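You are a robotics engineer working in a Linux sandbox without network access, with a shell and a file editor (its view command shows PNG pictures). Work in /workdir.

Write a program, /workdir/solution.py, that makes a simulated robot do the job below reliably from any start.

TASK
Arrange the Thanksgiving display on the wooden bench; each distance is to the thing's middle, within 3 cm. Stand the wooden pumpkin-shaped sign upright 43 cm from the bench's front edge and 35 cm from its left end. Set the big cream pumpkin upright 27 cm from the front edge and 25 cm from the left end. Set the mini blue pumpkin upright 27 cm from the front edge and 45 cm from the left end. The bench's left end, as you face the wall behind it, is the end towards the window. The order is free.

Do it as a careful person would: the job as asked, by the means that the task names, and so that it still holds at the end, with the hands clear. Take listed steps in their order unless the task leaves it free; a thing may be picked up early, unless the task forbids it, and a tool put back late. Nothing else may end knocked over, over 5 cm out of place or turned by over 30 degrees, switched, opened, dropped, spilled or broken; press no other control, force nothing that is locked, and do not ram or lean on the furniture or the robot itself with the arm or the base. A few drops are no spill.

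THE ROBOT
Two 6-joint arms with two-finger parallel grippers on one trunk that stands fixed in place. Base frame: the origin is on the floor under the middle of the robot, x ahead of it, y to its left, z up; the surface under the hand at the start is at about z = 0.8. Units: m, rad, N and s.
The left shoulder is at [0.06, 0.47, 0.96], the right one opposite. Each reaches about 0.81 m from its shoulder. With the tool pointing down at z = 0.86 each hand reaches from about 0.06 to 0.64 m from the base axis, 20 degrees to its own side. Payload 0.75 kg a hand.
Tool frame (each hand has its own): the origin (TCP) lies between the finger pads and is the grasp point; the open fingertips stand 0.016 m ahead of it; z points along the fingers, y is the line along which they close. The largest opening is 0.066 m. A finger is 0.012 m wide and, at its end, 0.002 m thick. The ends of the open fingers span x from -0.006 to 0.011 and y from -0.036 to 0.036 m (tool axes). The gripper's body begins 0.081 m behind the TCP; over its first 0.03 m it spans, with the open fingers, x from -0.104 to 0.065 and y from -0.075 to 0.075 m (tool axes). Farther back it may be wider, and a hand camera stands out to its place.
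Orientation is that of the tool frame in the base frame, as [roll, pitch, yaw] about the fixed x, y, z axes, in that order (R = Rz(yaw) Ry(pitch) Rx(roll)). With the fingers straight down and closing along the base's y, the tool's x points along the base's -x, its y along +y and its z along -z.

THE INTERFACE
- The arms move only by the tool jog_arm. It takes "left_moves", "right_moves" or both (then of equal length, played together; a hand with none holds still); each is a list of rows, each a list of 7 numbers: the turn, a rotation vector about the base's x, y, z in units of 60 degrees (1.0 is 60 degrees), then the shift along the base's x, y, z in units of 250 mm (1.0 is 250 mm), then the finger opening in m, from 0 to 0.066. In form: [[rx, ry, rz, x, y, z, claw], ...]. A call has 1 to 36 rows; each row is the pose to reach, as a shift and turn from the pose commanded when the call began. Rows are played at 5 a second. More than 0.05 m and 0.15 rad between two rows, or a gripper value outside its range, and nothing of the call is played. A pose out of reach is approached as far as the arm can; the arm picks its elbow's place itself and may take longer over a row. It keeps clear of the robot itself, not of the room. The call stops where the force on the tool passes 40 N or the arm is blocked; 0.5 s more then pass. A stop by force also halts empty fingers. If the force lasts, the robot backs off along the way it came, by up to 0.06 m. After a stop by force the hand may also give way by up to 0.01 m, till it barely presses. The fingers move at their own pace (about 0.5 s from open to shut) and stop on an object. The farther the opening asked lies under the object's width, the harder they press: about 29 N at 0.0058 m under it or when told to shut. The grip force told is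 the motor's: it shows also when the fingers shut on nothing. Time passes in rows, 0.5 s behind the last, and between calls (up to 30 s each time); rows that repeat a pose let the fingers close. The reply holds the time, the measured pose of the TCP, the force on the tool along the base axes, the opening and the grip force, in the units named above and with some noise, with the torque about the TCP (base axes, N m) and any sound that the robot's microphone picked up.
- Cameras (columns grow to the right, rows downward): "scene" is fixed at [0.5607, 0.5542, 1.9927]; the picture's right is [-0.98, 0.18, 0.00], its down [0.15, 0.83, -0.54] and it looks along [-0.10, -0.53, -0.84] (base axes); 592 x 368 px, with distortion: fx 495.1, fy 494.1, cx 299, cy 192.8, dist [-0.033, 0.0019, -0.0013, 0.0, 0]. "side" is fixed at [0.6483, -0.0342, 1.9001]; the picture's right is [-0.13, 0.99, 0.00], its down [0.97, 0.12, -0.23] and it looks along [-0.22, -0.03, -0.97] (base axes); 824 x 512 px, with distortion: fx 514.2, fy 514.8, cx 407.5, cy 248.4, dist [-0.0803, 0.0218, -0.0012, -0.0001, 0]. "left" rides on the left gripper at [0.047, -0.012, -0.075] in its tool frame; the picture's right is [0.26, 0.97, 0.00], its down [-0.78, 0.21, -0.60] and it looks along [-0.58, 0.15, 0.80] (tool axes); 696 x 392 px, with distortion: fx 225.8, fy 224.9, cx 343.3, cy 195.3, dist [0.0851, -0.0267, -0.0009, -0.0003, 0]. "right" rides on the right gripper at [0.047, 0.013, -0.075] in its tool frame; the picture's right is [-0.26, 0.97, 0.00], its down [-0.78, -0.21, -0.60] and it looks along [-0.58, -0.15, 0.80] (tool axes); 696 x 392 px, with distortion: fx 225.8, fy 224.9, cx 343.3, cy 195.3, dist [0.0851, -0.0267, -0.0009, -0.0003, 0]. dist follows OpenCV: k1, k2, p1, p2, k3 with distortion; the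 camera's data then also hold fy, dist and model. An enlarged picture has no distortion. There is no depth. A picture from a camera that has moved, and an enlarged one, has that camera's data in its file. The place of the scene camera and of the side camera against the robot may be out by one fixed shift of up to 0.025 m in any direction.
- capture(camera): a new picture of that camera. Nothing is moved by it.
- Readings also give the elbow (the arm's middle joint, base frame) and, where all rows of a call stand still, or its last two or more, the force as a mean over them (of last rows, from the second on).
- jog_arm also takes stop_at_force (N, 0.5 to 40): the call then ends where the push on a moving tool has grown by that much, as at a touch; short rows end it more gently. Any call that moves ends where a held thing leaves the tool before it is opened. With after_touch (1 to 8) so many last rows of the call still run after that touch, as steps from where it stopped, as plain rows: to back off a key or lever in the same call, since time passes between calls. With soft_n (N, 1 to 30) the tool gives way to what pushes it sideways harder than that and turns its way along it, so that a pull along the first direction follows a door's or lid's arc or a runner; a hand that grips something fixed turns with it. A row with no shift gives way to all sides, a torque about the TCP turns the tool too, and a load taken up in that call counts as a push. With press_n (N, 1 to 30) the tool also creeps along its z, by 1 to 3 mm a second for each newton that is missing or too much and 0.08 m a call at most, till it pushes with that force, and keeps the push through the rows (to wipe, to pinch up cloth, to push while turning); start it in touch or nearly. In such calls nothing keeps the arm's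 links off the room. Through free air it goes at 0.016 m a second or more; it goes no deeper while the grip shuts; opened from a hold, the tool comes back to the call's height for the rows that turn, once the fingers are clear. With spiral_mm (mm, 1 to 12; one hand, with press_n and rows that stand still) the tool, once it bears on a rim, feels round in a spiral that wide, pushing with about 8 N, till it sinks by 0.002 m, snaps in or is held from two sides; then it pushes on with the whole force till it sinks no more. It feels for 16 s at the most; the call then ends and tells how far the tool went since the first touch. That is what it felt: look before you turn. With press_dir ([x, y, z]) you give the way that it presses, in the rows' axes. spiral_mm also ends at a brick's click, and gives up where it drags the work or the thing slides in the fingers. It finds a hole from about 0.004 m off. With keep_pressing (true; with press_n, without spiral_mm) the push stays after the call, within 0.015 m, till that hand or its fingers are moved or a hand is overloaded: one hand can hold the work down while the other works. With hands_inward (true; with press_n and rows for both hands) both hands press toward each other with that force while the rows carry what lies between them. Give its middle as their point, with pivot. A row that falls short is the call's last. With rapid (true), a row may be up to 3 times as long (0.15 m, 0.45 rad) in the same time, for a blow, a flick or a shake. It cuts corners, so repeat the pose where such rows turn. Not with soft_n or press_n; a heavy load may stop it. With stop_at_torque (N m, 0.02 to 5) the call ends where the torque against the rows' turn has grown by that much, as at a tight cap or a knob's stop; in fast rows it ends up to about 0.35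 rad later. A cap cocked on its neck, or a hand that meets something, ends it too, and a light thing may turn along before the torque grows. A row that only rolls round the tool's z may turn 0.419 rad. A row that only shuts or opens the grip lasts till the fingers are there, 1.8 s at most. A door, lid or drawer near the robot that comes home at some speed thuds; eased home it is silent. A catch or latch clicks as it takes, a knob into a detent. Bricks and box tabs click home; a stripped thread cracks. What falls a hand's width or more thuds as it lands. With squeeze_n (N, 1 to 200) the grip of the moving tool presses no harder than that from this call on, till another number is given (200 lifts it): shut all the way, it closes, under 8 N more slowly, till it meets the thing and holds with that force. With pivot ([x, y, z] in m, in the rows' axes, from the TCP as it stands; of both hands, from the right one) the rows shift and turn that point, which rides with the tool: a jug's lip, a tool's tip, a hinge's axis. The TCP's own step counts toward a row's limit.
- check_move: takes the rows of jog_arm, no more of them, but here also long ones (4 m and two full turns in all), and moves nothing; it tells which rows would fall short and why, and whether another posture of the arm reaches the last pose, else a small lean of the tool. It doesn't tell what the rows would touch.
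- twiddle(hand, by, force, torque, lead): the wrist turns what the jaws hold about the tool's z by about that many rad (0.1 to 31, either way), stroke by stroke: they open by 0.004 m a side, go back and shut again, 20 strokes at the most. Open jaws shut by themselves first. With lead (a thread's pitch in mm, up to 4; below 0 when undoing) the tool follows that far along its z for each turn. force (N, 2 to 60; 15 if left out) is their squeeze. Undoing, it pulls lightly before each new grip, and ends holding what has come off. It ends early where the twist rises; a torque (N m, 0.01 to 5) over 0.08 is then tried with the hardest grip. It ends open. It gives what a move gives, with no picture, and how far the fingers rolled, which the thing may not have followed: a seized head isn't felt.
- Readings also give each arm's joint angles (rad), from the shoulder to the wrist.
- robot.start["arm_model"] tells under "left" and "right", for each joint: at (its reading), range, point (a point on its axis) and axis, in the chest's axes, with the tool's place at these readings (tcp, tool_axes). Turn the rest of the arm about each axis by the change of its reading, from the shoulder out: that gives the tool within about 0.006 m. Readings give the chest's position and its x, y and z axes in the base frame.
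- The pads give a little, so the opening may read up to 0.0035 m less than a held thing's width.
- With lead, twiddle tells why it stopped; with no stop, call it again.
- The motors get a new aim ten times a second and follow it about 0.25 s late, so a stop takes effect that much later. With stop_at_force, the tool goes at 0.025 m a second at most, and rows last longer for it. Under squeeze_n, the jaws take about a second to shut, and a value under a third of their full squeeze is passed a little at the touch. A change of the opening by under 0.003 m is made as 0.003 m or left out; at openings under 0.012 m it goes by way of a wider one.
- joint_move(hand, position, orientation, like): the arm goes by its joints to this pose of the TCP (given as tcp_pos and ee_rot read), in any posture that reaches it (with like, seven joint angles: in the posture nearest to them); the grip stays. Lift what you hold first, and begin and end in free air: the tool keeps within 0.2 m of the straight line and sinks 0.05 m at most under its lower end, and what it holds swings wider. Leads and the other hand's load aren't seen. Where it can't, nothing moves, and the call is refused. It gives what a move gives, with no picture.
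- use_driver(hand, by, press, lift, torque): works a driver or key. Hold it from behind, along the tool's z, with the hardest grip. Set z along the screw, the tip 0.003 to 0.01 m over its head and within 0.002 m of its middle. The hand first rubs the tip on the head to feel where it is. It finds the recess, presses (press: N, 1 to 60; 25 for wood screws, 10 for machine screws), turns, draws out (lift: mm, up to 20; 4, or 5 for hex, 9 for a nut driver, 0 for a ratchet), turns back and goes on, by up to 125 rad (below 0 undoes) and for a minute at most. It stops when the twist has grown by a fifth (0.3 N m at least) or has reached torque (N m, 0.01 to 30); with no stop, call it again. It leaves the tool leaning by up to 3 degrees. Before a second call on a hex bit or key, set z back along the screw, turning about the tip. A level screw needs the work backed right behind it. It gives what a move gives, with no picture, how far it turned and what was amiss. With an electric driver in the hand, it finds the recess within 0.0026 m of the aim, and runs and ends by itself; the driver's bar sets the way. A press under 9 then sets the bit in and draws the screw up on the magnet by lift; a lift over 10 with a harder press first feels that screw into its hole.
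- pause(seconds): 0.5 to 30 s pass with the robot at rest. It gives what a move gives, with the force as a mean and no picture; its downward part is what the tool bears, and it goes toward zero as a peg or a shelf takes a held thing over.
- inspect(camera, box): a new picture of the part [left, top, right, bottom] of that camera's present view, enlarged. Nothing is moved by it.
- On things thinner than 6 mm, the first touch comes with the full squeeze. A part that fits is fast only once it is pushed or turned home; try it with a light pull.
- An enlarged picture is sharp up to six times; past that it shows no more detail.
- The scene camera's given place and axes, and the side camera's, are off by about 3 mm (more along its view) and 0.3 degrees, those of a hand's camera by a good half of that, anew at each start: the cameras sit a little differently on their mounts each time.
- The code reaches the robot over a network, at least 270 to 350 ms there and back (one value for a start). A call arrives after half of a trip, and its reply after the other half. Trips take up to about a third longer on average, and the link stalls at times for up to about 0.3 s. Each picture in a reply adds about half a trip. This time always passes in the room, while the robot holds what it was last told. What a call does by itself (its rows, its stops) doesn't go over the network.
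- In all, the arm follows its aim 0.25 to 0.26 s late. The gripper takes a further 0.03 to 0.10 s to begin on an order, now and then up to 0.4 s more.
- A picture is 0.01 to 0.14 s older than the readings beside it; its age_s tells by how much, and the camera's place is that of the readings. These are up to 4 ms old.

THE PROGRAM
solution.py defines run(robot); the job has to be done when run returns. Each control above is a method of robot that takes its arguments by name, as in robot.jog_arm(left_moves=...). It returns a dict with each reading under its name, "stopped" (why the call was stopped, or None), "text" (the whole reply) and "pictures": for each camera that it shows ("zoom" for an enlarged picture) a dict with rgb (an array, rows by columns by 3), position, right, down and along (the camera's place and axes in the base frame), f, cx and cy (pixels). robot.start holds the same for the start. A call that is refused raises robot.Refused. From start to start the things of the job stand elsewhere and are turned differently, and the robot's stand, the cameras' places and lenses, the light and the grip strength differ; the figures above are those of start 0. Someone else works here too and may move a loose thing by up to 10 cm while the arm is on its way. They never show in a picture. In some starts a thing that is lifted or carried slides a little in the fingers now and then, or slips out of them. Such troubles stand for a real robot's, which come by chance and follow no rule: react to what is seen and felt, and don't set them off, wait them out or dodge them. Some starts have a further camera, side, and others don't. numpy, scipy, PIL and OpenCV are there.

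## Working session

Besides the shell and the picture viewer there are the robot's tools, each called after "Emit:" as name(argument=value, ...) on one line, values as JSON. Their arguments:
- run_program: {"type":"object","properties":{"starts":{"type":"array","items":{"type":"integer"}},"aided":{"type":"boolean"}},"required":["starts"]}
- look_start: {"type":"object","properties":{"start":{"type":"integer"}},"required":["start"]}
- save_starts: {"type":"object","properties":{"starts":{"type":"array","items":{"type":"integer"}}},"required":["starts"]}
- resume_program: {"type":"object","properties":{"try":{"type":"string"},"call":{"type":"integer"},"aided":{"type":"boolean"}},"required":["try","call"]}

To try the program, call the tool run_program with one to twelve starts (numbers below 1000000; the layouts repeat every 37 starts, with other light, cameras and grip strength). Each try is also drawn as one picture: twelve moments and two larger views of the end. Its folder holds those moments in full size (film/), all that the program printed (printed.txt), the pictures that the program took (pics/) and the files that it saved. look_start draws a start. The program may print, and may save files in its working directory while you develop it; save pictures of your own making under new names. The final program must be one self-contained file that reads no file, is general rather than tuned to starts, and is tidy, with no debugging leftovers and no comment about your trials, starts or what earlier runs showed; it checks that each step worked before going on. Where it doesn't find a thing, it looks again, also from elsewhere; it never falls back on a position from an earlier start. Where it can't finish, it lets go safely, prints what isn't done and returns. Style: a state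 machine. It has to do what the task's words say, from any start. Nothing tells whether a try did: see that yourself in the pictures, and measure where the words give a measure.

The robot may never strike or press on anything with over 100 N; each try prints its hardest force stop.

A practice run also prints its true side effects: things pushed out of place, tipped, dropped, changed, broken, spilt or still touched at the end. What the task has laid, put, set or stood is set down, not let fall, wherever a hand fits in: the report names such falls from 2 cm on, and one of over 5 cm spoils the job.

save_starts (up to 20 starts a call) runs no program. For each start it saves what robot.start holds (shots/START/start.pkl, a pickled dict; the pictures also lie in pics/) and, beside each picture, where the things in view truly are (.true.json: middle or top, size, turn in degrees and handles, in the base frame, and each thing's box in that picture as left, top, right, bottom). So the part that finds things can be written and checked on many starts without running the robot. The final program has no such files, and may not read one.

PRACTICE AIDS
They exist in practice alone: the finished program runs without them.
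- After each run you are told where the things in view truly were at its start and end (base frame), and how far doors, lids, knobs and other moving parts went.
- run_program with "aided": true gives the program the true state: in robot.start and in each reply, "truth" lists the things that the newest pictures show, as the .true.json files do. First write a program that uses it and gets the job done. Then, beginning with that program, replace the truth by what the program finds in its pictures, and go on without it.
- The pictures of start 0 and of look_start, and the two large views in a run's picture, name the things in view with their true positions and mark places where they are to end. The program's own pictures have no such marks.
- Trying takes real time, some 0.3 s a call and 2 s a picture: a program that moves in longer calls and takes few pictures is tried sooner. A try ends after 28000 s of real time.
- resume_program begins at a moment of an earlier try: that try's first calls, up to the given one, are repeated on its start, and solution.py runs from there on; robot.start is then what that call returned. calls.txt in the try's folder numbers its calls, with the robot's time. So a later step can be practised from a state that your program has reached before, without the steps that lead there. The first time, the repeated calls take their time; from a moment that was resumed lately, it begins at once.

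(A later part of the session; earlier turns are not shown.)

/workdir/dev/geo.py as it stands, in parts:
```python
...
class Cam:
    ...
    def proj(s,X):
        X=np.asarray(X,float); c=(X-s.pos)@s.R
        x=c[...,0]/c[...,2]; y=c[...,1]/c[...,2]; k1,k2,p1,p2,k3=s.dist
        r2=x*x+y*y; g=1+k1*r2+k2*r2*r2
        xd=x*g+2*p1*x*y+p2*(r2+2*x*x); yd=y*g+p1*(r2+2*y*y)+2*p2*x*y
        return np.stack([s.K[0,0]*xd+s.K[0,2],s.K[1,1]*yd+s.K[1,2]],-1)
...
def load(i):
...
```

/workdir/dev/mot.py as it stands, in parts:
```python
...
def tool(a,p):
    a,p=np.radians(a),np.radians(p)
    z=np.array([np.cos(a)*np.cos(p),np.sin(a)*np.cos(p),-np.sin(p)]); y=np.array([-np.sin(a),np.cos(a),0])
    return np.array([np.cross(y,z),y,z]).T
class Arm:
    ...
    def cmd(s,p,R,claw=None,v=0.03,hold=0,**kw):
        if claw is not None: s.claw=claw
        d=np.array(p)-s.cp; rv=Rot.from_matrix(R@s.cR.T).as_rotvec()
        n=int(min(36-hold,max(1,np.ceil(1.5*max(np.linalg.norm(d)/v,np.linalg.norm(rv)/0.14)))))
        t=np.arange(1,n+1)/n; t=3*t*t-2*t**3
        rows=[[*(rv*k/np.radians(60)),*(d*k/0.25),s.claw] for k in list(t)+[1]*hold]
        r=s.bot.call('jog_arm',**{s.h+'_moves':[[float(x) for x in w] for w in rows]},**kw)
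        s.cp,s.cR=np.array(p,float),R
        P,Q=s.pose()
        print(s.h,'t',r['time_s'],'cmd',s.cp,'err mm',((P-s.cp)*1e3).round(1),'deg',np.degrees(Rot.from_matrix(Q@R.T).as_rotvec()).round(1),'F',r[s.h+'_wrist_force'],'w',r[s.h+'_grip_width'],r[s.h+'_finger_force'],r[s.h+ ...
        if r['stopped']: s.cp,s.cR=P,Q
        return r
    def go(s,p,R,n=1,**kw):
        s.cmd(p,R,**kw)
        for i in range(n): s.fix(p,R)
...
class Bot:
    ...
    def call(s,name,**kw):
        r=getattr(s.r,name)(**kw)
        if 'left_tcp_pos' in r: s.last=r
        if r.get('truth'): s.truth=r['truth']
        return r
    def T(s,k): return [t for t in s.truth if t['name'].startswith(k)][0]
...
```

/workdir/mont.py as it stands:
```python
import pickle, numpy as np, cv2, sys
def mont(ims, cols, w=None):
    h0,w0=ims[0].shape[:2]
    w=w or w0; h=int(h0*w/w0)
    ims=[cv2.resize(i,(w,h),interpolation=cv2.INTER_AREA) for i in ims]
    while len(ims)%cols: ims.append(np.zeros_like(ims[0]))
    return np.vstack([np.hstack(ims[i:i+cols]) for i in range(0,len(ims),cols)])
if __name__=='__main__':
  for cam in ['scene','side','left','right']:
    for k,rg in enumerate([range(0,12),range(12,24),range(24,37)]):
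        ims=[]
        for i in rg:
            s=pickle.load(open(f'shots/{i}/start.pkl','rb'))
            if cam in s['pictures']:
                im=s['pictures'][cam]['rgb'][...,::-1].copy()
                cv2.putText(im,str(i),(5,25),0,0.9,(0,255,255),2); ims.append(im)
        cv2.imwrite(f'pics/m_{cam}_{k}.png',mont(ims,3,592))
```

View /workdir/pics/z.png

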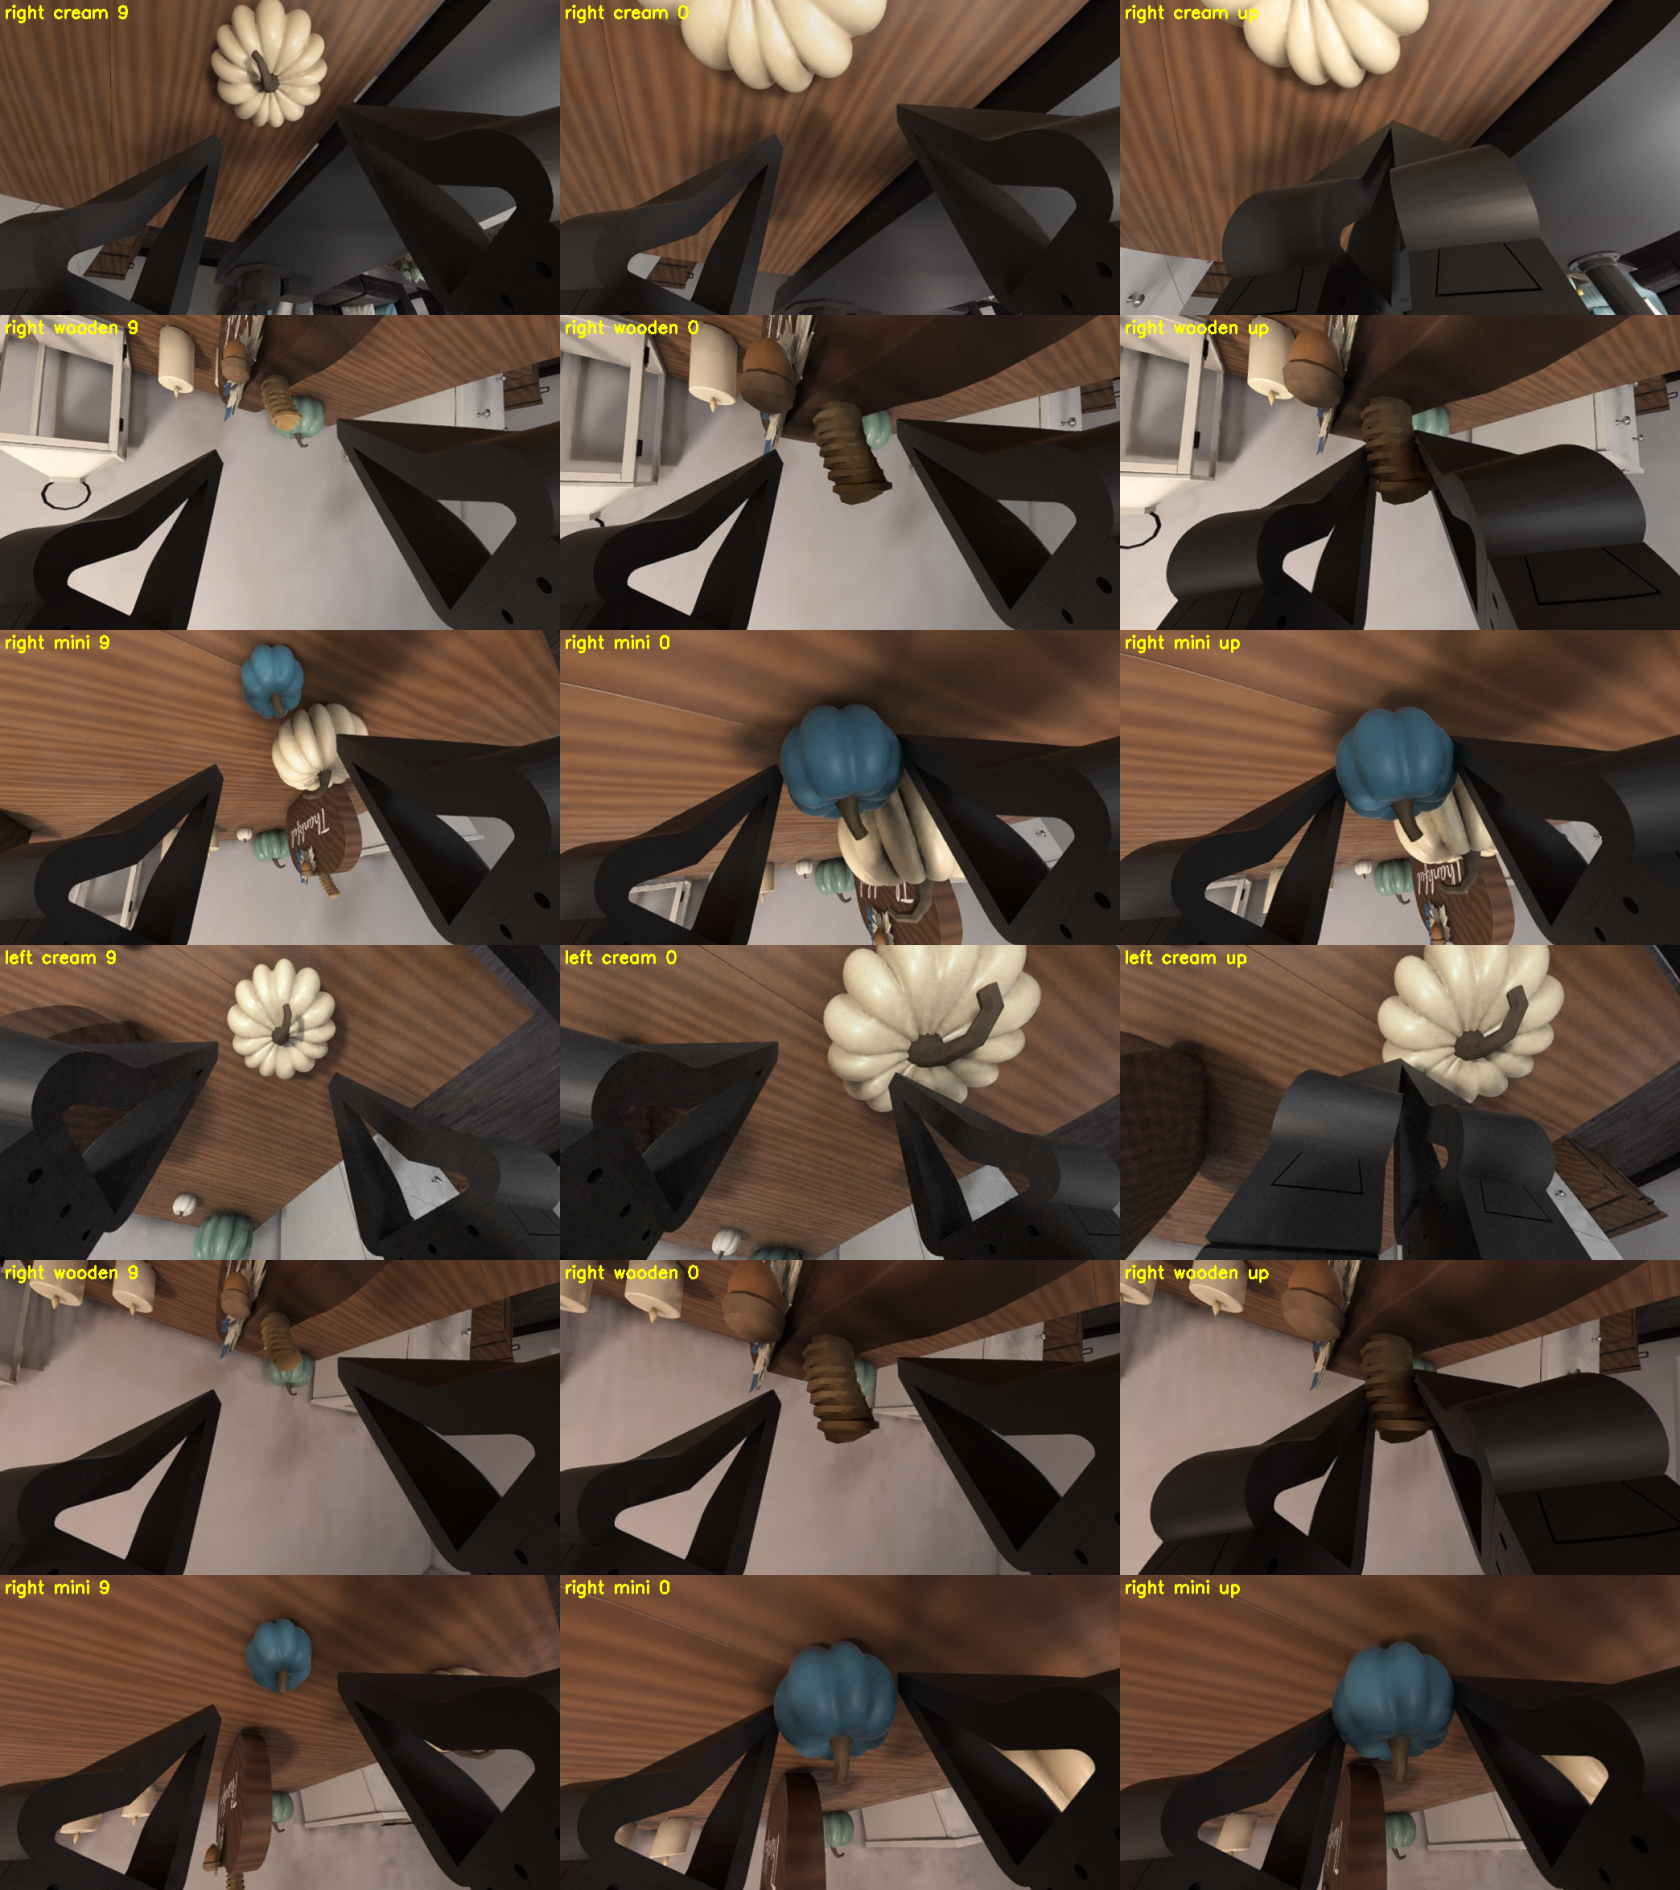

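```bash
cd /workdir; grep -o "stopped in row.*" runs/006_start0/printed.txt | head -2; cat > dev/e3.py <<'E'
SH={'left':np.array([.06,.47,.96]),'right':np.array([.06,-.47,.96])}
def run(robot):
    b=Bot(robot); rng=np.random.default_rng(1); log=[]
    b.left.go([0.30,0.52,1.12],tool(0,90),n=0,v=.045)
    b.right.go([0.30,-0.60,1.12],tool(0,90),n=0,v=.045)
    for arm,sg in ((b.left,-1),(b.right,1)):
        for D,az,dz,a,p in ((.45,20,.30,10,80),(.50,35,.27,30,45),(.55,40,.25,35,30),(.575,40,.25,45,30),(.4,5,.12,30,85)):
            az,a=az*sg,a*sg
            if dz<.2: az=-8 if sg>0 else 12
            r=np.sqrt(D*D-dz*dz); W=SH[arm.h]+[r*np.cos(np.radians(az)),r*np.sin(np.radians(az)),dz]
            R=tool(a,p); P=W+.2*R[:,2]
            if dz<.2: arm.cmd([P[0],P[1],1.12],R,v=.045)
            for i in range(9):
                d=rng.uniform(-1,1,3)*.018*(i>0); rv=rng.uniform(-1,1,3)*.05*(i>0)
                r=arm.cmd(P+d,Rot.from_rotvec(rv).as_matrix()@R,v=.02 if i else .04)
                log.append(dict(h=arm.h,cp=arm.cp,cR=arm.cR,r={k:v for k,v in r.items() if k not in('pictures','truth')}))
                if i==8:
                    r=b.call('pause',seconds=4); log.append(dict(h=arm.h,cp=arm.cp,cR=arm.cR,r={k:v for k,v in r.items() if k not in('pictures','truth')}))
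        arm.cmd([.3,-sg*.56,1.12],tool(0,90),v=.045)
    pickle.dump((log,{k:v for k,v in robot.start.items() if k!='pictures'}),open('sysid.pkl','wb'))
E
cat dev/mot.py dev/e3.py | sed 's/^        print(s.h/        if r["stopped"]: print(s.h/' > solution.py
```

```text
stopped in row 19 (right hand): the force on the tool passed its limit at 40 N (the readings are from after the stop); the commanded pose is now the measured one ['stops so far: 1, the hardest at 40 N', 'stopped in row 19 (right hand): the force on the tool passed its limit at 40 N (the readings are from after the stop); the commanded pose is now the measured one']
```

Emit:
run_program(starts=[0,5,11,14], aided=true)

```text
start 0: the program ran to its end; ended at 201 s after 106 calls; force stops 0; side effects: none; picture: runs/007_start0/film.png
truly, at the start (base frame, m): wooden pumpkin sign middle [0.653, -0.275, 0.922], turned 0.0 degrees; decorating bench middle [0.666, -0.64, 0.4], turned 0.0 degrees; cream pumpkin middle [0.335, -0.121, 0.856], turned -134.0 degrees; mini pumpkin middle [0.347, -0.266, 0.83], turned 69.0 degrees; tall foam gourd middle [0.35, -1.0, 0.869], turned 0.0 degrees
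truly, at the end (base frame, m): wooden pumpkin sign middle [0.653, -0.275, 0.922], turned 0.0 degrees; decorating bench middle [0.666, -0.64, 0.4], turned 0.0 degrees; cream pumpkin middle [0.335, -0.121, 0.856], turned -134.0 degrees; mini pumpkin middle [0.347, -0.266, 0.83], turned 69.0 degrees
truly, parts that move: top right chest drawer slides from 0 (shut) to 343 (open) mm: 0 at the start, 0 to 0 on the way, 0 at the end

start 5: the program ran to its end; ended at 204 s after 106 calls; force stops 0; side effects: none; picture: runs/007_start5/film.png
truly, at the start (base frame, m): wooden pumpkin sign middle [0.626, -0.424, 0.922], turned 0.0 degrees; decorating bench middle [0.666, -0.69, 0.4], turned 0.0 degrees; cream pumpkin middle [0.371, -0.227, 0.856], turned 88.0 degrees; mini pumpkin middle [0.392, -0.44, 0.83], turned -110.0 degrees
truly, at the end (base frame, m): wooden pumpkin sign middle [0.626, -0.424, 0.922], turned 0.0 degrees; decorating bench middle [0.666, -0.69, 0.4], turned 0.0 degrees; cream pumpkin middle [0.371, -0.227, 0.856], turned 88.0 degrees; mini pumpkin middle [0.392, -0.44, 0.83], turned -110.0 degrees
truly, parts that move: top right chest drawer slides from 0 (shut) to 343 (open) mm: 0 at the start, 0 to 0 on the way, 0 at the end

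start 11: the program ran to its end; ended at 200 s after 106 calls; force stops 0; side effects: none; picture: runs/007_start11/film.png
truly, at the start (base frame, m): wooden pumpkin sign middle [0.66, -0.34, 0.922], turned 0.0 degrees; decorating bench middle [0.666, -0.64, 0.4], turned 0.0 degrees; cream pumpkin middle [0.352, -0.163, 0.856], turned 15.0 degrees; mini pumpkin middle [0.384, -0.319, 0.83], turned 149.0 degrees; tall foam gourd middle [0.35, -1.0, 0.869], turned 0.0 degrees
truly, at the end (base frame, m): wooden pumpkin sign middle [0.66, -0.34, 0.922], turned 0.0 degrees; decorating bench middle [0.666, -0.64, 0.4], turned 0.0 degrees; cream pumpkin middle [0.352, -0.163, 0.856], turned 15.0 degrees; mini pumpkin middle [0.384, -0.319, 0.83], turned 149.0 degrees
truly, parts that move: top right chest drawer slides from 0 (shut) to 343 (open) mm: 0 at the start, 0 to 0 on the way, 0 at the end; middle bench drawer slides from 0 (shut) to 360 (open) mm: 0 at the start, 0 to 0 on the way, 0 at the end

start 14: the program ran to its end; ended at 190 s after 106 calls; force stops 0; side effects: none; picture: runs/007_start14/film.png
truly, at the start (base frame, m): wooden pumpkin sign middle [0.587, -0.065, 0.922], turned 0.0 degrees; decorating bench middle [0.666, -0.59, 0.4], turned 0.0 degrees; cream pumpkin middle [0.359, 0.141, 0.856], turned 107.0 degrees; mini pumpkin middle [0.35, -0.075, 0.83], turned -5.0 degrees; tall foam gourd middle [0.35, -0.95, 0.869], turned 0.0 degrees; fabric maple leaf middle [0.515, -1.013, 0.8], its own corners [[0.556, -0.999, 0.8], [0.478, -0.989, 0.8], [0.469, -1.033, 0.8], [0.554, -1.044, 0.8]], 100% lying open; tall foam gourd middle [0.35, -1.101, 0.869], turned 0.0 degrees
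truly, at the end (base frame, m): wooden pumpkin sign middle [0.587, -0.065, 0.922], turned 0.0 degrees; decorating bench middle [0.666, -0.59, 0.4], turned 0.0 degrees; cream pumpkin middle [0.359, 0.141, 0.856], turned 107.0 degrees; mini pumpkin middle [0.35, -0.075, 0.83], turned -5.0 degrees
```

```bash
cd /workdir/dev; cat > kin.py <<'E'
import numpy as np
from scipy.spatial.transform import Rotation as Rot
L1,L2,L3=0.30594,0.3,0.1998
SH={'left':np.array([.06,.47,.96]),'right':np.array([.06,-.47,.96])}
def ik(S,p,R):
    z=R[:,2]; d=p-L3*z-S; D=np.linalg.norm(d); az=np.arctan2(d[1],d[0]); el=np.arcsin(d[2]/D)
    a=np.arccos(np.clip((L1*L1+D*D-L2*L2)/(2*L1*D),-1,1)); bend=np.pi-np.arccos(np.clip((L1*L1+L2*L2-D*D)/(2*L1*L2),-1,1))
    F=Rot.from_euler('ZY',[az,bend-el-a]).as_matrix()
    M=F.T@np.array([z,R[:,1],-R[:,0]]).T
    w=Rot.from_matrix(M).as_euler('XYX')
    return np.r_[az,-(el+a),bend,w]
def fk(S,q):
    U=Rot.from_euler('ZY',q[:2]).as_matrix(); F=Rot.from_euler('ZY',[q[0],q[1]+q[2]]).as_matrix()
    M=F@Rot.from_euler('XYX',q[3:]).as_matrix()
    return S+L1*U[:,0]+L2*F[:,0]+L3*M[:,0], np.array([-M[:,2],M[:,1],M[:,0]]).T
def jac(S,q):
    p,R=fk(S,q); J=np.zeros((6,6))
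    for j in range(6):
        p2,R2=fk(S,q+1e-5*np.eye(6)[j]); J[:3,j]=(p2-p)/1e-5; J[3:,j]=Rot.from_matrix(R2@R.T).as_rotvec()/1e-5
    return J
E
cat > sysid.py <<'E'
from kin import *
import pickle,cv2
np.set_printoptions(precision=3,suppress=True,linewidth=200)
W=280; ims=[]
for d in (0,5,11,14):
    log,st=pickle.load(open(f'../runs/007_start{d}/sysid.pkl','rb'))
    for h in ('left','right'):
        Ls=[l for l in log if l['h']==h]; S=SH[h]
        qc=np.array([ik(S,l['cp'],l['cR']) for l in Ls])
        qm=np.array([ik(S,np.array(l['r'][h+'_tcp_pos']),Rot.from_euler('xyz',l['r'][h+'_ee_rot']).as_matrix()) for l in Ls])
        tau=np.array([jac(S,q).T@np.r_[l['r'][h+'_wrist_force'],l['r'][h+'_ft_torque']] for q,l in zip(qm,Ls)])
        e=qc-qm; dq=np.diff(qm,axis=0,prepend=qm[:1]); grp=np.arange(len(Ls))//10; k=np.arange(len(Ls))%10
        out=[]
        for j in range(6):
            ok=(abs(dq[:,j])>.008)&(k>0)&(k<9)
            A=np.c_[np.sign(dq[:,j]),np.eye(5)[grp]]; x=np.linalg.lstsq(A[ok],e[ok,j],rcond=None)[0]; r=e[ok,j]-A[ok]@x
            A2=np.c_[tau[:,j],np.eye(5)[grp]]; x2=np.linalg.lstsq(A2,e[:,j],rcond=None)[0]; r2=e[:,j]-A2@x2
            print(d,h,j,'f %.4f'%x[0],'b',x[1:],'res %.4f'%r.std(),' 1/kp %.4f res %.4f'%(x2[0],r2.std()),'creep',(e[k==9,j]-e[k==8,j]))
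        print('   F max by group',[round(max(np.linalg.norm(l['r'][h+'_wrist_force']) for l,g in zip(Ls,grp) if g==i)) for i in range(5)], qm[5], Ls[5]['r'][h+'_joint angles'])
        if d==0 and h=='right':
            for i in range(10,30): print(dq[i],e[i],tau[i])
E
python3 sysid.py
```

```text
0 left 0 f 0.0035 b [-0.015 -0.012 -0.01  -0.01  -0.016] res 0.0016  1/kp -0.0027 res 0.0029 creep [-0.    -0.003  0.     0.003  0.001]
0 left 1 f 0.0202 b [-0.006 -0.011 -0.016 -0.021 -0.004] res 0.0037  1/kp 0.0076 res 0.0171 creep [ 0.003 -0.002  0.005  0.009 -0.003]
0 left 2 f 0.0102 b [ 0.011  0.002 -0.003  0.003  0.008] res 0.0042  1/kp -0.0019 res 0.0044 creep [-0.007  0.007 -0.008 -0.015  0.004]
0 left 3 f 0.0063 b [0.02  0.04  0.057 0.041 0.023] res 0.0055  1/kp -0.0001 res 0.0075 creep [-0.     0.009  0.001 -0.007 -0.002]
0 left 4 f 0.0049 b [-0.016 -0.01  -0.006 -0.014 -0.036] res 0.0036  1/kp 0.0009 res 0.0054 creep [ 0.003 -0.003  0.005  0.009 -0.   ]
0 left 5 f 0.0049 b [-0.017 -0.036 -0.056 -0.035 -0.03 ] res 0.0066  1/kp 0.0653 res 0.0072 creep [ 0.001 -0.004 -0.001  0.003  0.002]
   F max by group [18, 23, 30, 33, 18] [-0.385 -1.434  1.414  0.045  1.439 -0.256] [0.386, -0.058, 0.0, 1.609, -0.044, 1.44, 0.253]
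0 right 0 f 0.0032 b [-0.011 -0.008 -0.007 -0.006 -0.005] res 0.0015  1/kp -0.0039 res 0.0026 creep [-0.002  0.001 -0.003 -0.     0.002]
0 right 1 f 0.0213 b [-0.008 -0.016 -0.026 -0.023  0.   ] res 0.0034  1/kp 0.0037 res 0.0181 creep [0.002 0.002 0.002 0.007 0.004]
0 right 2 f 0.0103 b [ 0.004 -0.004  0.004 -0.004 -0.013] res 0.0032  1/kp -0.0018 res 0.0033 creep [-0.003 -0.002 -0.002 -0.01  -0.004]
0 right 3 f 0.0061 b [0.018 0.032 0.038 0.035 0.008] res 0.0045  1/kp -0.0024 res 0.0068 creep [ 0.003 -0.001  0.009  0.002 -0.005]
0 right 4 f 0.0055 b [-0.01  -0.003 -0.008  0.001  0.003] res 0.0034  1/kp 0.0004 res 0.0060 creep [-0.003 -0.    -0.006  0.006  0.003]
0 right 5 f 0.0032 b [-0.014 -0.028 -0.034 -0.03  -0.013] res 0.0059  1/kp 0.0371 res 0.0059 creep [-0.003  0.002 -0.009 -0.002  0.007]
   F max by group [18, 22, 31, 40, 18] [ 0.376 -1.453  1.486 -0.052  1.388  0.2  ] [0.377, -0.079, 0.0, 1.681, -0.052, 1.389, 0.199]
[ 0.271  0.293 -0.307 -0.049 -0.654 -0.066] [-0.006  0.    -0.006  0.031 -0.017 -0.034] [-0.991  1.461  5.776  0.064  3.876  0.087]
[ 0.015  0.002 -0.005 -0.008  0.002 -0.027] [-0.004 -0.024 -0.003  0.025 -0.001 -0.031] [-0.074  2.415  2.383  0.21   0.798  0.11 ]
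[-0.055 -0.002  0.011  0.069 -0.059 -0.055] [-0.012 -0.023  0.005  0.041 -0.002 -0.037] [ 0.715 -1.777 -5.022 -0.001 -2.66  -0.067]
[ 0.033 -0.012  0.048 -0.046  0.022  0.061] [-0.004 -0.039  0.013  0.024 -0.007 -0.023] [-0.002  0.564 -4.983 -0.048 -3.746  0.055]
[ 0.036 -0.001  0.004 -0.036 -0.032  0.091] [-0.006 -0.004 -0.004  0.029 -0.011 -0.024] [-0.795  0.43   2.225 -0.101  1.625 -0.008]
[ 0.001  0.001 -0.002 -0.052  0.024  0.042] [-0.008 -0.022  0.003  0.032 -0.003 -0.031] [ 0.115  0.859 -0.981  0.109 -1.142  0.084]
[-0.094  0.02  -0.113  0.209  0.088 -0.247] [-0.011  0.005 -0.016  0.031  0.008 -0.024] [ 0.449  2.162  6.375  0.002  3.624 -0.051]
[ 0.067 -0.02   0.127 -0.116 -0.109  0.108] [-0.003 -0.035  0.004  0.022 -0.006 -0.019] [ 0.066 -0.498 -5.825 -0.065 -3.417  0.075]
[-0.    -0.007  0.005  0.    -0.008 -0.04 ] [-0.011 -0.036  0.003  0.028 -0.006 -0.032] [ 0.452  0.233 -5.06   0.046 -3.09   0.059]
[-0.001 -0.002  0.002  0.001  0.    -0.002] [-0.009 -0.033  0.001  0.027 -0.006 -0.03 ] [ 0.299  0.828 -3.565  0.008 -2.338  0.038]
[ 0.083  0.287 -0.411 -0.073 -0.121  0.102] [-0.002 -0.002 -0.007  0.03  -0.013 -0.031] [-1.075  1.446  5.576  0.058  3.915  0.049]
[ 0.029  0.003  0.076 -0.154 -0.062  0.165] [-0.003 -0.048  0.017  0.029 -0.018 -0.028] [ 0.782  0.086 -5.205 -0.101 -3.26   0.08 ]
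[-0.011 -0.002 -0.037  0.089 -0.01  -0.066] [-0.011 -0.007 -0.004  0.052 -0.011 -0.047] [ 0.562  1.19   5.417  0.263  3.397 -0.036]
[-0.046  0.057 -0.136  0.196  0.14  -0.253] [-0.009 -0.003 -0.004  0.038 -0.001 -0.03 ] [ 0.224  2.036  6.287  0.018  4.082 -0.057]
[ 0.015 -0.011  0.052 -0.121 -0.041  0.096] [-0.003 -0.05   0.014  0.022 -0.013 -0.018] [-0.381  0.125 -5.608 -0.163 -3.898  0.076]
[ 0.032 -0.002 -0.025 -0.095  0.07   0.126] [-0.005 -0.049 -0.006  0.033  0.    -0.029] [-0.437  5.997  3.975  0.286  1.096  0.072]
[ 0.001 -0.059  0.077  0.026 -0.041  0.029] [-0.012 -0.051  0.017  0.052 -0.016 -0.04 ] [ 0.991 -0.188 -5.706 -0.163 -3.948 -0.045]
[-0.026  0.016  0.006  0.059 -0.107 -0.101] [-0.01  -0.001  0.001  0.045 -0.015 -0.043] [ 0.847 -1.071  1.425  0.061  1.455 -0.1  ]
[ 0.023  0.     0.026 -0.086  0.028  0.049] [-0.003 -0.04   0.007  0.033  0.003 -0.03 ] [-0.542  0.919 -4.265 -0.162 -3.361  0.104]
[ 0.003 -0.002  0.002 -0.009  0.006  0.009] [-0.006 -0.038  0.005  0.042 -0.003 -0.039] [-0.439  0.632 -2.663 -0.141 -2.134  0.043]
5 left 0 f 0.0030 b [-0.013 -0.013 -0.012 -0.01  -0.015] res 0.0018  1/kp -0.0032 res 0.0025 creep [-0.001 -0.002  0.001  0.     0.001]
5 left 1 f 0.0175 b [-0.005 -0.013 -0.02  -0.028 -0.004] res 0.0059  1/kp 0.0078 res 0.0151 creep [ 0.003 -0.001  0.004  0.003 -0.005]
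5 left 2 f 0.0067 b [0.02  0.016 0.015 0.028 0.017] res 0.0095  1/kp -0.0015 res 0.0085 creep [-0.006  0.003 -0.007 -0.005  0.007]
5 left 3 f 0.0048 b [0.023 0.047 0.066 0.044 0.026] res 0.0058  1/kp 0.0054 res 0.0065 creep [ 0.     0.004 -0.    -0.001  0.   ]
5 left 4 f 0.0059 b [-0.022 -0.021 -0.017 -0.033 -0.047] res 0.0050  1/kp 0.0006 res 0.0073 creep [ 0.003 -0.     0.004  0.002 -0.001]
5 left 5 f 0.0049 b [-0.017 -0.042 -0.063 -0.036 -0.031] res 0.0070  1/kp 0.0576 res 0.0073 creep [-0.001 -0.002 -0.001 -0.001 -0.001]
   F max by group [17, 20, 28, 31, 15] [-0.384 -1.432  1.401  0.039  1.446 -0.248] [0.384, -0.056, 0.0, 1.595, -0.038, 1.449, 0.246]
5 right 0 f 0.0037 b [0.006 0.005 0.005 0.003 0.011] res 0.0015  1/kp -0.0027 res 0.0032 creep [-0.002  0.001 -0.002  0.002 -0.001]
5 right 1 f 0.0199 b [ 0.    -0.009 -0.016 -0.018 -0.006] res 0.0041  1/kp 0.0046 res 0.0175 creep [0.003 0.002 0.003 0.003 0.003]
5 right 2 f 0.0119 b [-0.006 -0.017 -0.016 -0.014 -0.007] res 0.0065  1/kp -0.0022 res 0.0055 creep [-0.004 -0.001 -0.006 -0.003 -0.004]
5 right 3 f 0.0053 b [-0.009 -0.019 -0.022 -0.017 -0.018] res 0.0050  1/kp 0.0070 res 0.0064 creep [ 0.001 -0.002  0.005 -0.006 -0.   ]
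5 right 4 f 0.0060 b [-0.002  0.006  0.01   0.004 -0.009] res 0.0050  1/kp 0.0008 res 0.0065 creep [-0.003 -0.001 -0.002  0.001  0.001]
5 right 5 f 0.0046 b [0.008 0.021 0.021 0.016 0.02 ] res 0.0054  1/kp 0.0589 res 0.0059 creep [-0.001  0.002 -0.005  0.005 -0.001]
   F max by group [16, 21, 29, 37, 16] [ 0.359 -1.465  1.498 -0.026  1.384  0.181] [0.36, -0.089, 0.0, 1.693, -0.024, 1.386, 0.18]
11 left 0 f 0.0026 b [-0.011 -0.009 -0.01  -0.01  -0.016] res 0.0015  1/kp -0.0015 res 0.0025 creep [-0.002 -0.002  0.002  0.     0.001]
11 left 1 f 0.0169 b [-0.001 -0.013 -0.021 -0.029  0.   ] res 0.0068  1/kp 0.0075 res 0.0148 creep [ 0.003 -0.003  0.004  0.003 -0.002]
11 left 2 f 0.0091 b [0.01  0.007 0.008 0.019 0.008] res 0.0108  1/kp -0.0018 res 0.0094 creep [-0.006  0.007 -0.005 -0.004  0.005]
11 left 3 f 0.0030 b [0.02  0.036 0.058 0.043 0.028] res 0.0050  1/kp 0.0001 res 0.0057 creep [ 0.     0.004 -0.003  0.    -0.001]
11 left 4 f 0.0066 b [-0.012 -0.008 -0.007 -0.02  -0.037] res 0.0065  1/kp 0.0009 res 0.0083 creep [ 0.001 -0.003  0.002  0.001 -0.001]
11 left 5 f 0.0029 b [-0.014 -0.032 -0.055 -0.036 -0.031] res 0.0063  1/kp 0.0343 res 0.0068 creep [ 0.    -0.004  0.004 -0.002  0.001]
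   F max by group [18, 22, 30, 35, 17] [-0.392 -1.435  1.412  0.047  1.436 -0.257] [0.391, -0.059, 0.0, 1.607, -0.047, 1.438, 0.255]
11 right 0 f 0.0036 b [-0.01  -0.009 -0.007 -0.007 -0.005] res 0.0015  1/kp -0.0032 res 0.0030 creep [-0.002  0.002 -0.     0.001  0.   ]
11 right 1 f 0.0206 b [-0.013 -0.016 -0.028 -0.031  0.   ] res 0.0056  1/kp 0.0014 res 0.0189 creep [0.003 0.003 0.003 0.008 0.001]
11 right 2 f 0.0086 b [ 0.007  0.001  0.004  0.01  -0.012] res 0.0088  1/kp -0.0016 res 0.0077 creep [-0.004 -0.001 -0.003 -0.013 -0.001]
11 right 3 f 0.0065 b [0.018 0.034 0.038 0.035 0.008] res 0.0046  1/kp 0.0112 res 0.0071 creep [ 0.005 -0.001  0.    -0.005 -0.002]
11 right 4 f 0.0045 b [-0.011 -0.011 -0.009 -0.006  0.005] res 0.0066  1/kp 0.0002 res 0.0073 creep [-0.002  0.003 -0.002  0.008 -0.001]
11 right 5 f 0.0071 b [-0.013 -0.029 -0.036 -0.028 -0.012] res 0.0051  1/kp 0.0122 res 0.0082 creep [-0.003  0.002  0.001  0.004 -0.001]
   F max by group [18, 20, 29, 36, 17] [ 0.378 -1.448  1.48  -0.054  1.39   0.207] [0.379, -0.073, 0.0, 1.676, -0.054, 1.391, 0.208]
14 left 0 f 0.0043 b [-0.006 -0.007 -0.005 -0.006 -0.014] res 0.0020  1/kp -0.0048 res 0.0029 creep [-0.    -0.002  0.001  0.001  0.001]
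14 left 1 f 0.0198 b [-0.004 -0.014 -0.016 -0.022 -0.005] res 0.0034  1/kp 0.0012 res 0.0188 creep [ 0.002 -0.001  0.003  0.003 -0.002]
14 left 2 f 0.0075 b [ 0.003 -0.004 -0.011 -0.009  0.001] res 0.0042  1/kp -0.0017 res 0.0043 creep [-0.003  0.004 -0.004 -0.003  0.004]
14 left 3 f 0.0047 b [0.01  0.025 0.032 0.033 0.025] res 0.0064  1/kp 0.0130 res 0.0069 creep [-0.004  0.002 -0.004 -0.004 -0.002]
14 left 4 f 0.0046 b [-0.003  0.003  0.008  0.003 -0.022] res 0.0044  1/kp 0.0006 res 0.0058 creep [ 0.    -0.001 -0.     0.     0.   ]
14 left 5 f 0.0049 b [-0.007 -0.02  -0.028 -0.03  -0.028] res 0.0068  1/kp 0.0522 res 0.0074 creep [ 0.001 -0.002  0.004  0.001  0.003]
   F max by group [16, 20, 27, 29, 16] [-0.395 -1.436  1.426  0.056  1.422 -0.262] [0.394, -0.061, 0.0, 1.621, -0.058, 1.424, 0.262]
14 right 0 f 0.0035 b [-0.005 -0.005 -0.003 -0.003 -0.   ] res 0.0015  1/kp -0.0036 res 0.0027 creep [-0.001  0.001 -0.002  0.001  0.001]
14 right 1 f 0.0198 b [-0.007 -0.013 -0.021 -0.026 -0.001] res 0.0040  1/kp 0.0022 res 0.0183 creep [0.003 0.003 0.003 0.005 0.004]
14 right 2 f 0.0088 b [ 0.002 -0.006 -0.005  0.002 -0.01 ] res 0.0057  1/kp -0.0020 res 0.0052 creep [-0.003 -0.003 -0.004 -0.007 -0.005]
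14 right 3 f 0.0045 b [0.013 0.025 0.027 0.022 0.001] res 0.0045  1/kp 0.0081 res 0.0060 creep [ 0.002  0.001  0.008 -0.001 -0.   ]
14 right 4 f 0.0045 b [-0.002  0.002 -0.     0.002  0.005] res 0.0050  1/kp 0.0005 res 0.0060 creep [-0.002 -0.    -0.003  0.003  0.001]
14 right 5 f 0.0049 b [-0.006 -0.021 -0.025 -0.017 -0.003] res 0.0050  1/kp -0.0089 res 0.0069 creep [-0.001 -0.    -0.007  0.    -0.   ]
   F max by group [16, 20, 27, 35, 16] [ 0.374 -1.459  1.488 -0.052  1.379  0.199] [0.375, -0.084, 0.0, 1.684, -0.052, 1.381, 0.199]
```

```bash
cd /workdir; mkdir -p src; cat > src/a_head.py <<'E'
"""Arranges the Thanksgiving display: a wooden sign and two pumpkins on the bench.

The bench's edges and the three things are found by fitting their outlines in the
pictures. Each thing is then picked up under the hand camera's guidance, carried low
over the bench, set down by feel and measured again. A thing that one arm cannot bring
all the way is set down in between for the other arm. `Job` is the state machine.
"""
import copy
from dataclasses import dataclass, field

import cv2
import numpy as np
from scipy.spatial.transform import Rotation, Slerp

# Where each thing's middle belongs: metres from the bench's front edge and its left end.
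PLACES = {
    "cream pumpkin": (0.27, 0.25),
    "wooden sign": (0.43, 0.35),
    "mini pumpkin": (0.27, 0.45),
}
TOLERANCE = 0.03
TOP = 0.8  # height of the bench top
OPEN = 0.066  # largest opening of the fingers
UP = np.array([0.0, 0.0, 1.0])


# ---------------------------------------------------------------------------- geometry

def unit(v):
    return v / np.maximum(np.linalg.norm(v, axis=-1, keepdims=True), 1e-12)


def wrap(angle):
    return (angle + np.pi) % (2 * np.pi) - np.pi


def ramp(value, low, high):
    return np.clip((value - low) / (high - low), 0, 1)


def turned(vector):
    return Rotation.from_rotvec(vector).as_matrix()


def grid(*axes):
    return np.stack(np.meshgrid(*axes, indexing="ij"), -1).reshape(-1, len(axes))


@dataclass
class Pose:
    """A place and its axes (as columns); both may carry leading batch dimensions."""
    place: np.ndarray
    axes: np.ndarray

    @staticmethod
    def standing(x, y, yaw):
        x, y, yaw = np.broadcast_arrays(x, y, yaw)
        axes = turned(yaw.reshape(-1, 1) * UP).reshape(yaw.shape + (3, 3))
        return Pose(np.stack([x, y, np.full(x.shape, TOP)], -1), axes)

    @staticmethod
    def pointing(place, azimuth, pitch):
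        """A tool pose with the fingers pitched down from level and closing level."""
        a, p = np.broadcast_arrays(np.radians(azimuth), np.radians(pitch))
        z = np.stack([np.cos(a) * np.cos(p), np.sin(a) * np.cos(p), -np.sin(p)], -1)
        y = np.stack([-np.sin(a), np.cos(a), 0 * a], -1)
        return Pose(place + 0 * z, np.stack([np.cross(y, z), y, z], -1))

    def __getitem__(self, index):
        return Pose(self.place[index], self.axes[index])

    def __matmul__(self, other):
        return Pose(self.place + (self.axes @ other.place[..., None])[..., 0], self.axes @ other.axes)

    def inverse(self):
        axes = np.swapaxes(self.axes, -1, -2)
        return Pose(-(axes @ self.place[..., None])[..., 0], axes)

    def outer(self, points):
        return self.place[..., None, :] + points @ np.swapaxes(self.axes, -1, -2)

    def inner(self, points):
        return (points - self.place) @ self.axes

    def shifted(self, shift):
        return Pose(self.place + shift, self.axes)

    def backed(self, distance):
        return self.shifted(-distance * self.axes[..., 2])

    def towards(self, other, count):
        """Evenly spaced poses from this one to the other."""
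        t = np.linspace(0, 1, count)
        ends = Rotation.from_matrix(np.array([self.axes, other.axes]))
        return Pose(self.place + t[:, None] * (other.place - self.place), Slerp([0, 1], ends)(t).as_matrix())

    @property
    def yaw(self):
        return np.arctan2(self.axes[..., 1, 0], self.axes[..., 0, 0])

    @property
    def tilt(self):
        return np.arccos(np.clip(self.axes[..., 2, 2], -1, 1))


def tube(nodes):
    """Points on circles around a chain of (x, y, z, radius) nodes."""
    nodes = np.array(nodes)
    along = unit(np.gradient(nodes[:, :3], axis=0))
    first = unit(np.cross(along, [0.1, 1.0, 0.0]))
    second = np.cross(along, first)
    angle = np.linspace(0, 2 * np.pi, 24, endpoint=False)[:, None, None]
    return (nodes[:, :3] + nodes[:, 3:] * (np.cos(angle) * first + np.sin(angle) * second)).reshape(-1, 3)


def distance_to_balls(points, balls):
    return (np.linalg.norm(points[..., None, :] - balls[:, :3], axis=-1) - balls[:, 3]).min(-1)


def rounded_box(a, b, radius):
    """Signed distance to a rounded rectangle, given the excess over its core on both axes."""
    return np.hypot(np.maximum(a, 0), np.maximum(b, 0)) + np.minimum(np.maximum(a, b), 0) - radius

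E
cat > src/b_shapes.py <<'E'

# ------------------------------------------------------------------------------ shapes
# Each shape has its origin under its middle. Its parts are convex point sets, each with
# the picture channel that is higher inside the part's outline than outside of it.

class Pumpkin:
    """A ring of lobes with a stem that leans or curls towards x."""

    def __init__(self, ring, lobe, half, stem, colour):
        self.ring, self.lobe, self.half, self.colour = ring, lobe, half, colour
        self.stem = np.array(stem)
        self.middle = np.array([0.0, 0.0, half])
        self.mark, self.mark_radius = self.middle, (ring + lobe + half) / 2
        up, around = grid(np.radians(np.arange(-90, 91, 10)), np.radians(np.arange(0, 360, 8))).T
        radius = ring + lobe * np.cos(up)
        body = np.c_[radius * np.cos(around), radius * np.sin(around), half * (1 + np.sin(up))]
        self.skin = body[::11]
        self.parts = [("body", colour + " edge", body)]
        self.parts += [("stem", colour + " stem", tube(stem[i:i + 2])) for i in range(len(stem) - 1)]

    def distance(self, points):
        core = self.ring + self.lobe - self.half
        body = rounded_box(np.hypot(points[..., 0], points[..., 1]) - core,
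                           np.abs(points[..., 2] - self.half), self.half)
        return np.minimum(body, distance_to_balls(points, self.stem))


class Sign:
    """A pumpkin-shaped slab along x, with a twine stem and a spray of leaves on its -y face."""
    colour = "twine"
    half_thickness = 0.019
    rim = np.array([(0.05, 0.2), (0.07, 0.198), (0.09, 0.192), (0.11, 0.18), (0.127, 0.16), (0.137, 0.135),
                    (0.14, 0.1), (0.139, 0.07), (0.134, 0.045), (0.123, 0.025), (0.11, 0.012), (0.095, 0.003),
                    (0.08, 0.0)])
    stem = np.array([(0.0, 0.0, 0.198, 0.013), (-0.016, 0.0, 0.239, 0.013)])
    spray = np.array([(0.03, -0.033, 0.185, 0.018), (0.06, -0.022, 0.2, 0.014), (0.085, -0.022, 0.2, 0.014)])
    middle = np.array([0.0, -0.009, 0.12])
    mark, mark_radius = stem[:, :3].mean(0), 0.016

    def __init__(self):
        rim = np.vstack([self.rim, self.rim * [-1, 1]])
        faces = [np.insert(rim, 1, side * self.half_thickness, axis=1) for side in (-1, 1)]
        self.skin = np.vstack(faces + [face * [0.5, 1, 1] for face in faces] + [self.spray[:, :3] - [0, 0.012, 0]])
        self.parts = [("body", "any edge", np.vstack(faces)), ("stem", "twine", tube(self.stem))]
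        self.parts += [("face", "dark", face) for face in faces]

    def distance(self, points):
        profile = rounded_box(np.abs(points[..., 0]) - 0.075, np.abs(points[..., 2] - 0.1) - 0.035, 0.065)
        slab = rounded_box(profile, np.abs(points[..., 1]) - self.half_thickness, 0)
        return np.minimum(slab, distance_to_balls(points, np.vstack([self.stem, self.spray])))


SHAPES = {
    "cream pumpkin": Pumpkin(0.025, 0.0365, 0.043, colour="cream", stem=[
        (0.0, 0.0, 0.079, 0.0095), (0.005, 0.0, 0.096, 0.006), (0.014, -0.001, 0.104, 0.0043),
        (0.025, -0.001, 0.107, 0.0035), (0.033, 0.001, 0.102, 0.0027)]),
    "wooden sign": Sign(),
    "mini pumpkin": Pumpkin(0.011, 0.0175, 0.0235, colour="blue", stem=[
        (0.0, 0.0, 0.043, 0.005), (0.004, 0.0, 0.057, 0.0035)]),
}

E
cat > dev/fing.py <<'E'
from geo import *
import sys; sys.path.insert(0,'..')
from mont import mont
ims=[]
for d,tag in ((0,'wooden 0'),(0,'wooden up'),(14,'cream 9'),(14,'cream up')):
    z=[z for z in pickle.load(open(f'../runs/006_start{d}/log.pkl','rb')) if z['tag']==tag and z['cam'] in('left','right')][0]
    h=z['cam']; cam=Cam(z['pic']); p=np.array(z['last'][h+'_tcp_pos']); R=Rot.from_euler('xyz',z['last'][h+'_ee_rot']).as_matrix(); w=z['last'][h+'_grip_width']
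    im=(255*(cam.rgb[...,::-1]/255)**.55).astype(np.uint8).copy()
    for sg in(-1,1):
        for zz,x0,x1,t,col in ((.016,-.005,.007,.003,(0,255,0)),(-.02,-.012,.014,.02,(0,255,255)),(-.045,-.018,.022,.035,(0,0,255)),(-.075,-.025,.0,.035,(255,0,0))):
            P=np.array([[x0,0,zz],[x1,0,zz],[x1,t,zz],[x0,t,zz]]); P[:,1]=sg*(P[:,1]+w/2)
            uv=cam.proj(P@R.T+p); cv2.polylines(im,[uv.astype(np.int32)],True,col,1)
    ims.append(im)
cv2.imwrite('../pics/z.png',mont(ims,2))
E
cd dev; python3 fing.py
```

```text
(no output)
```

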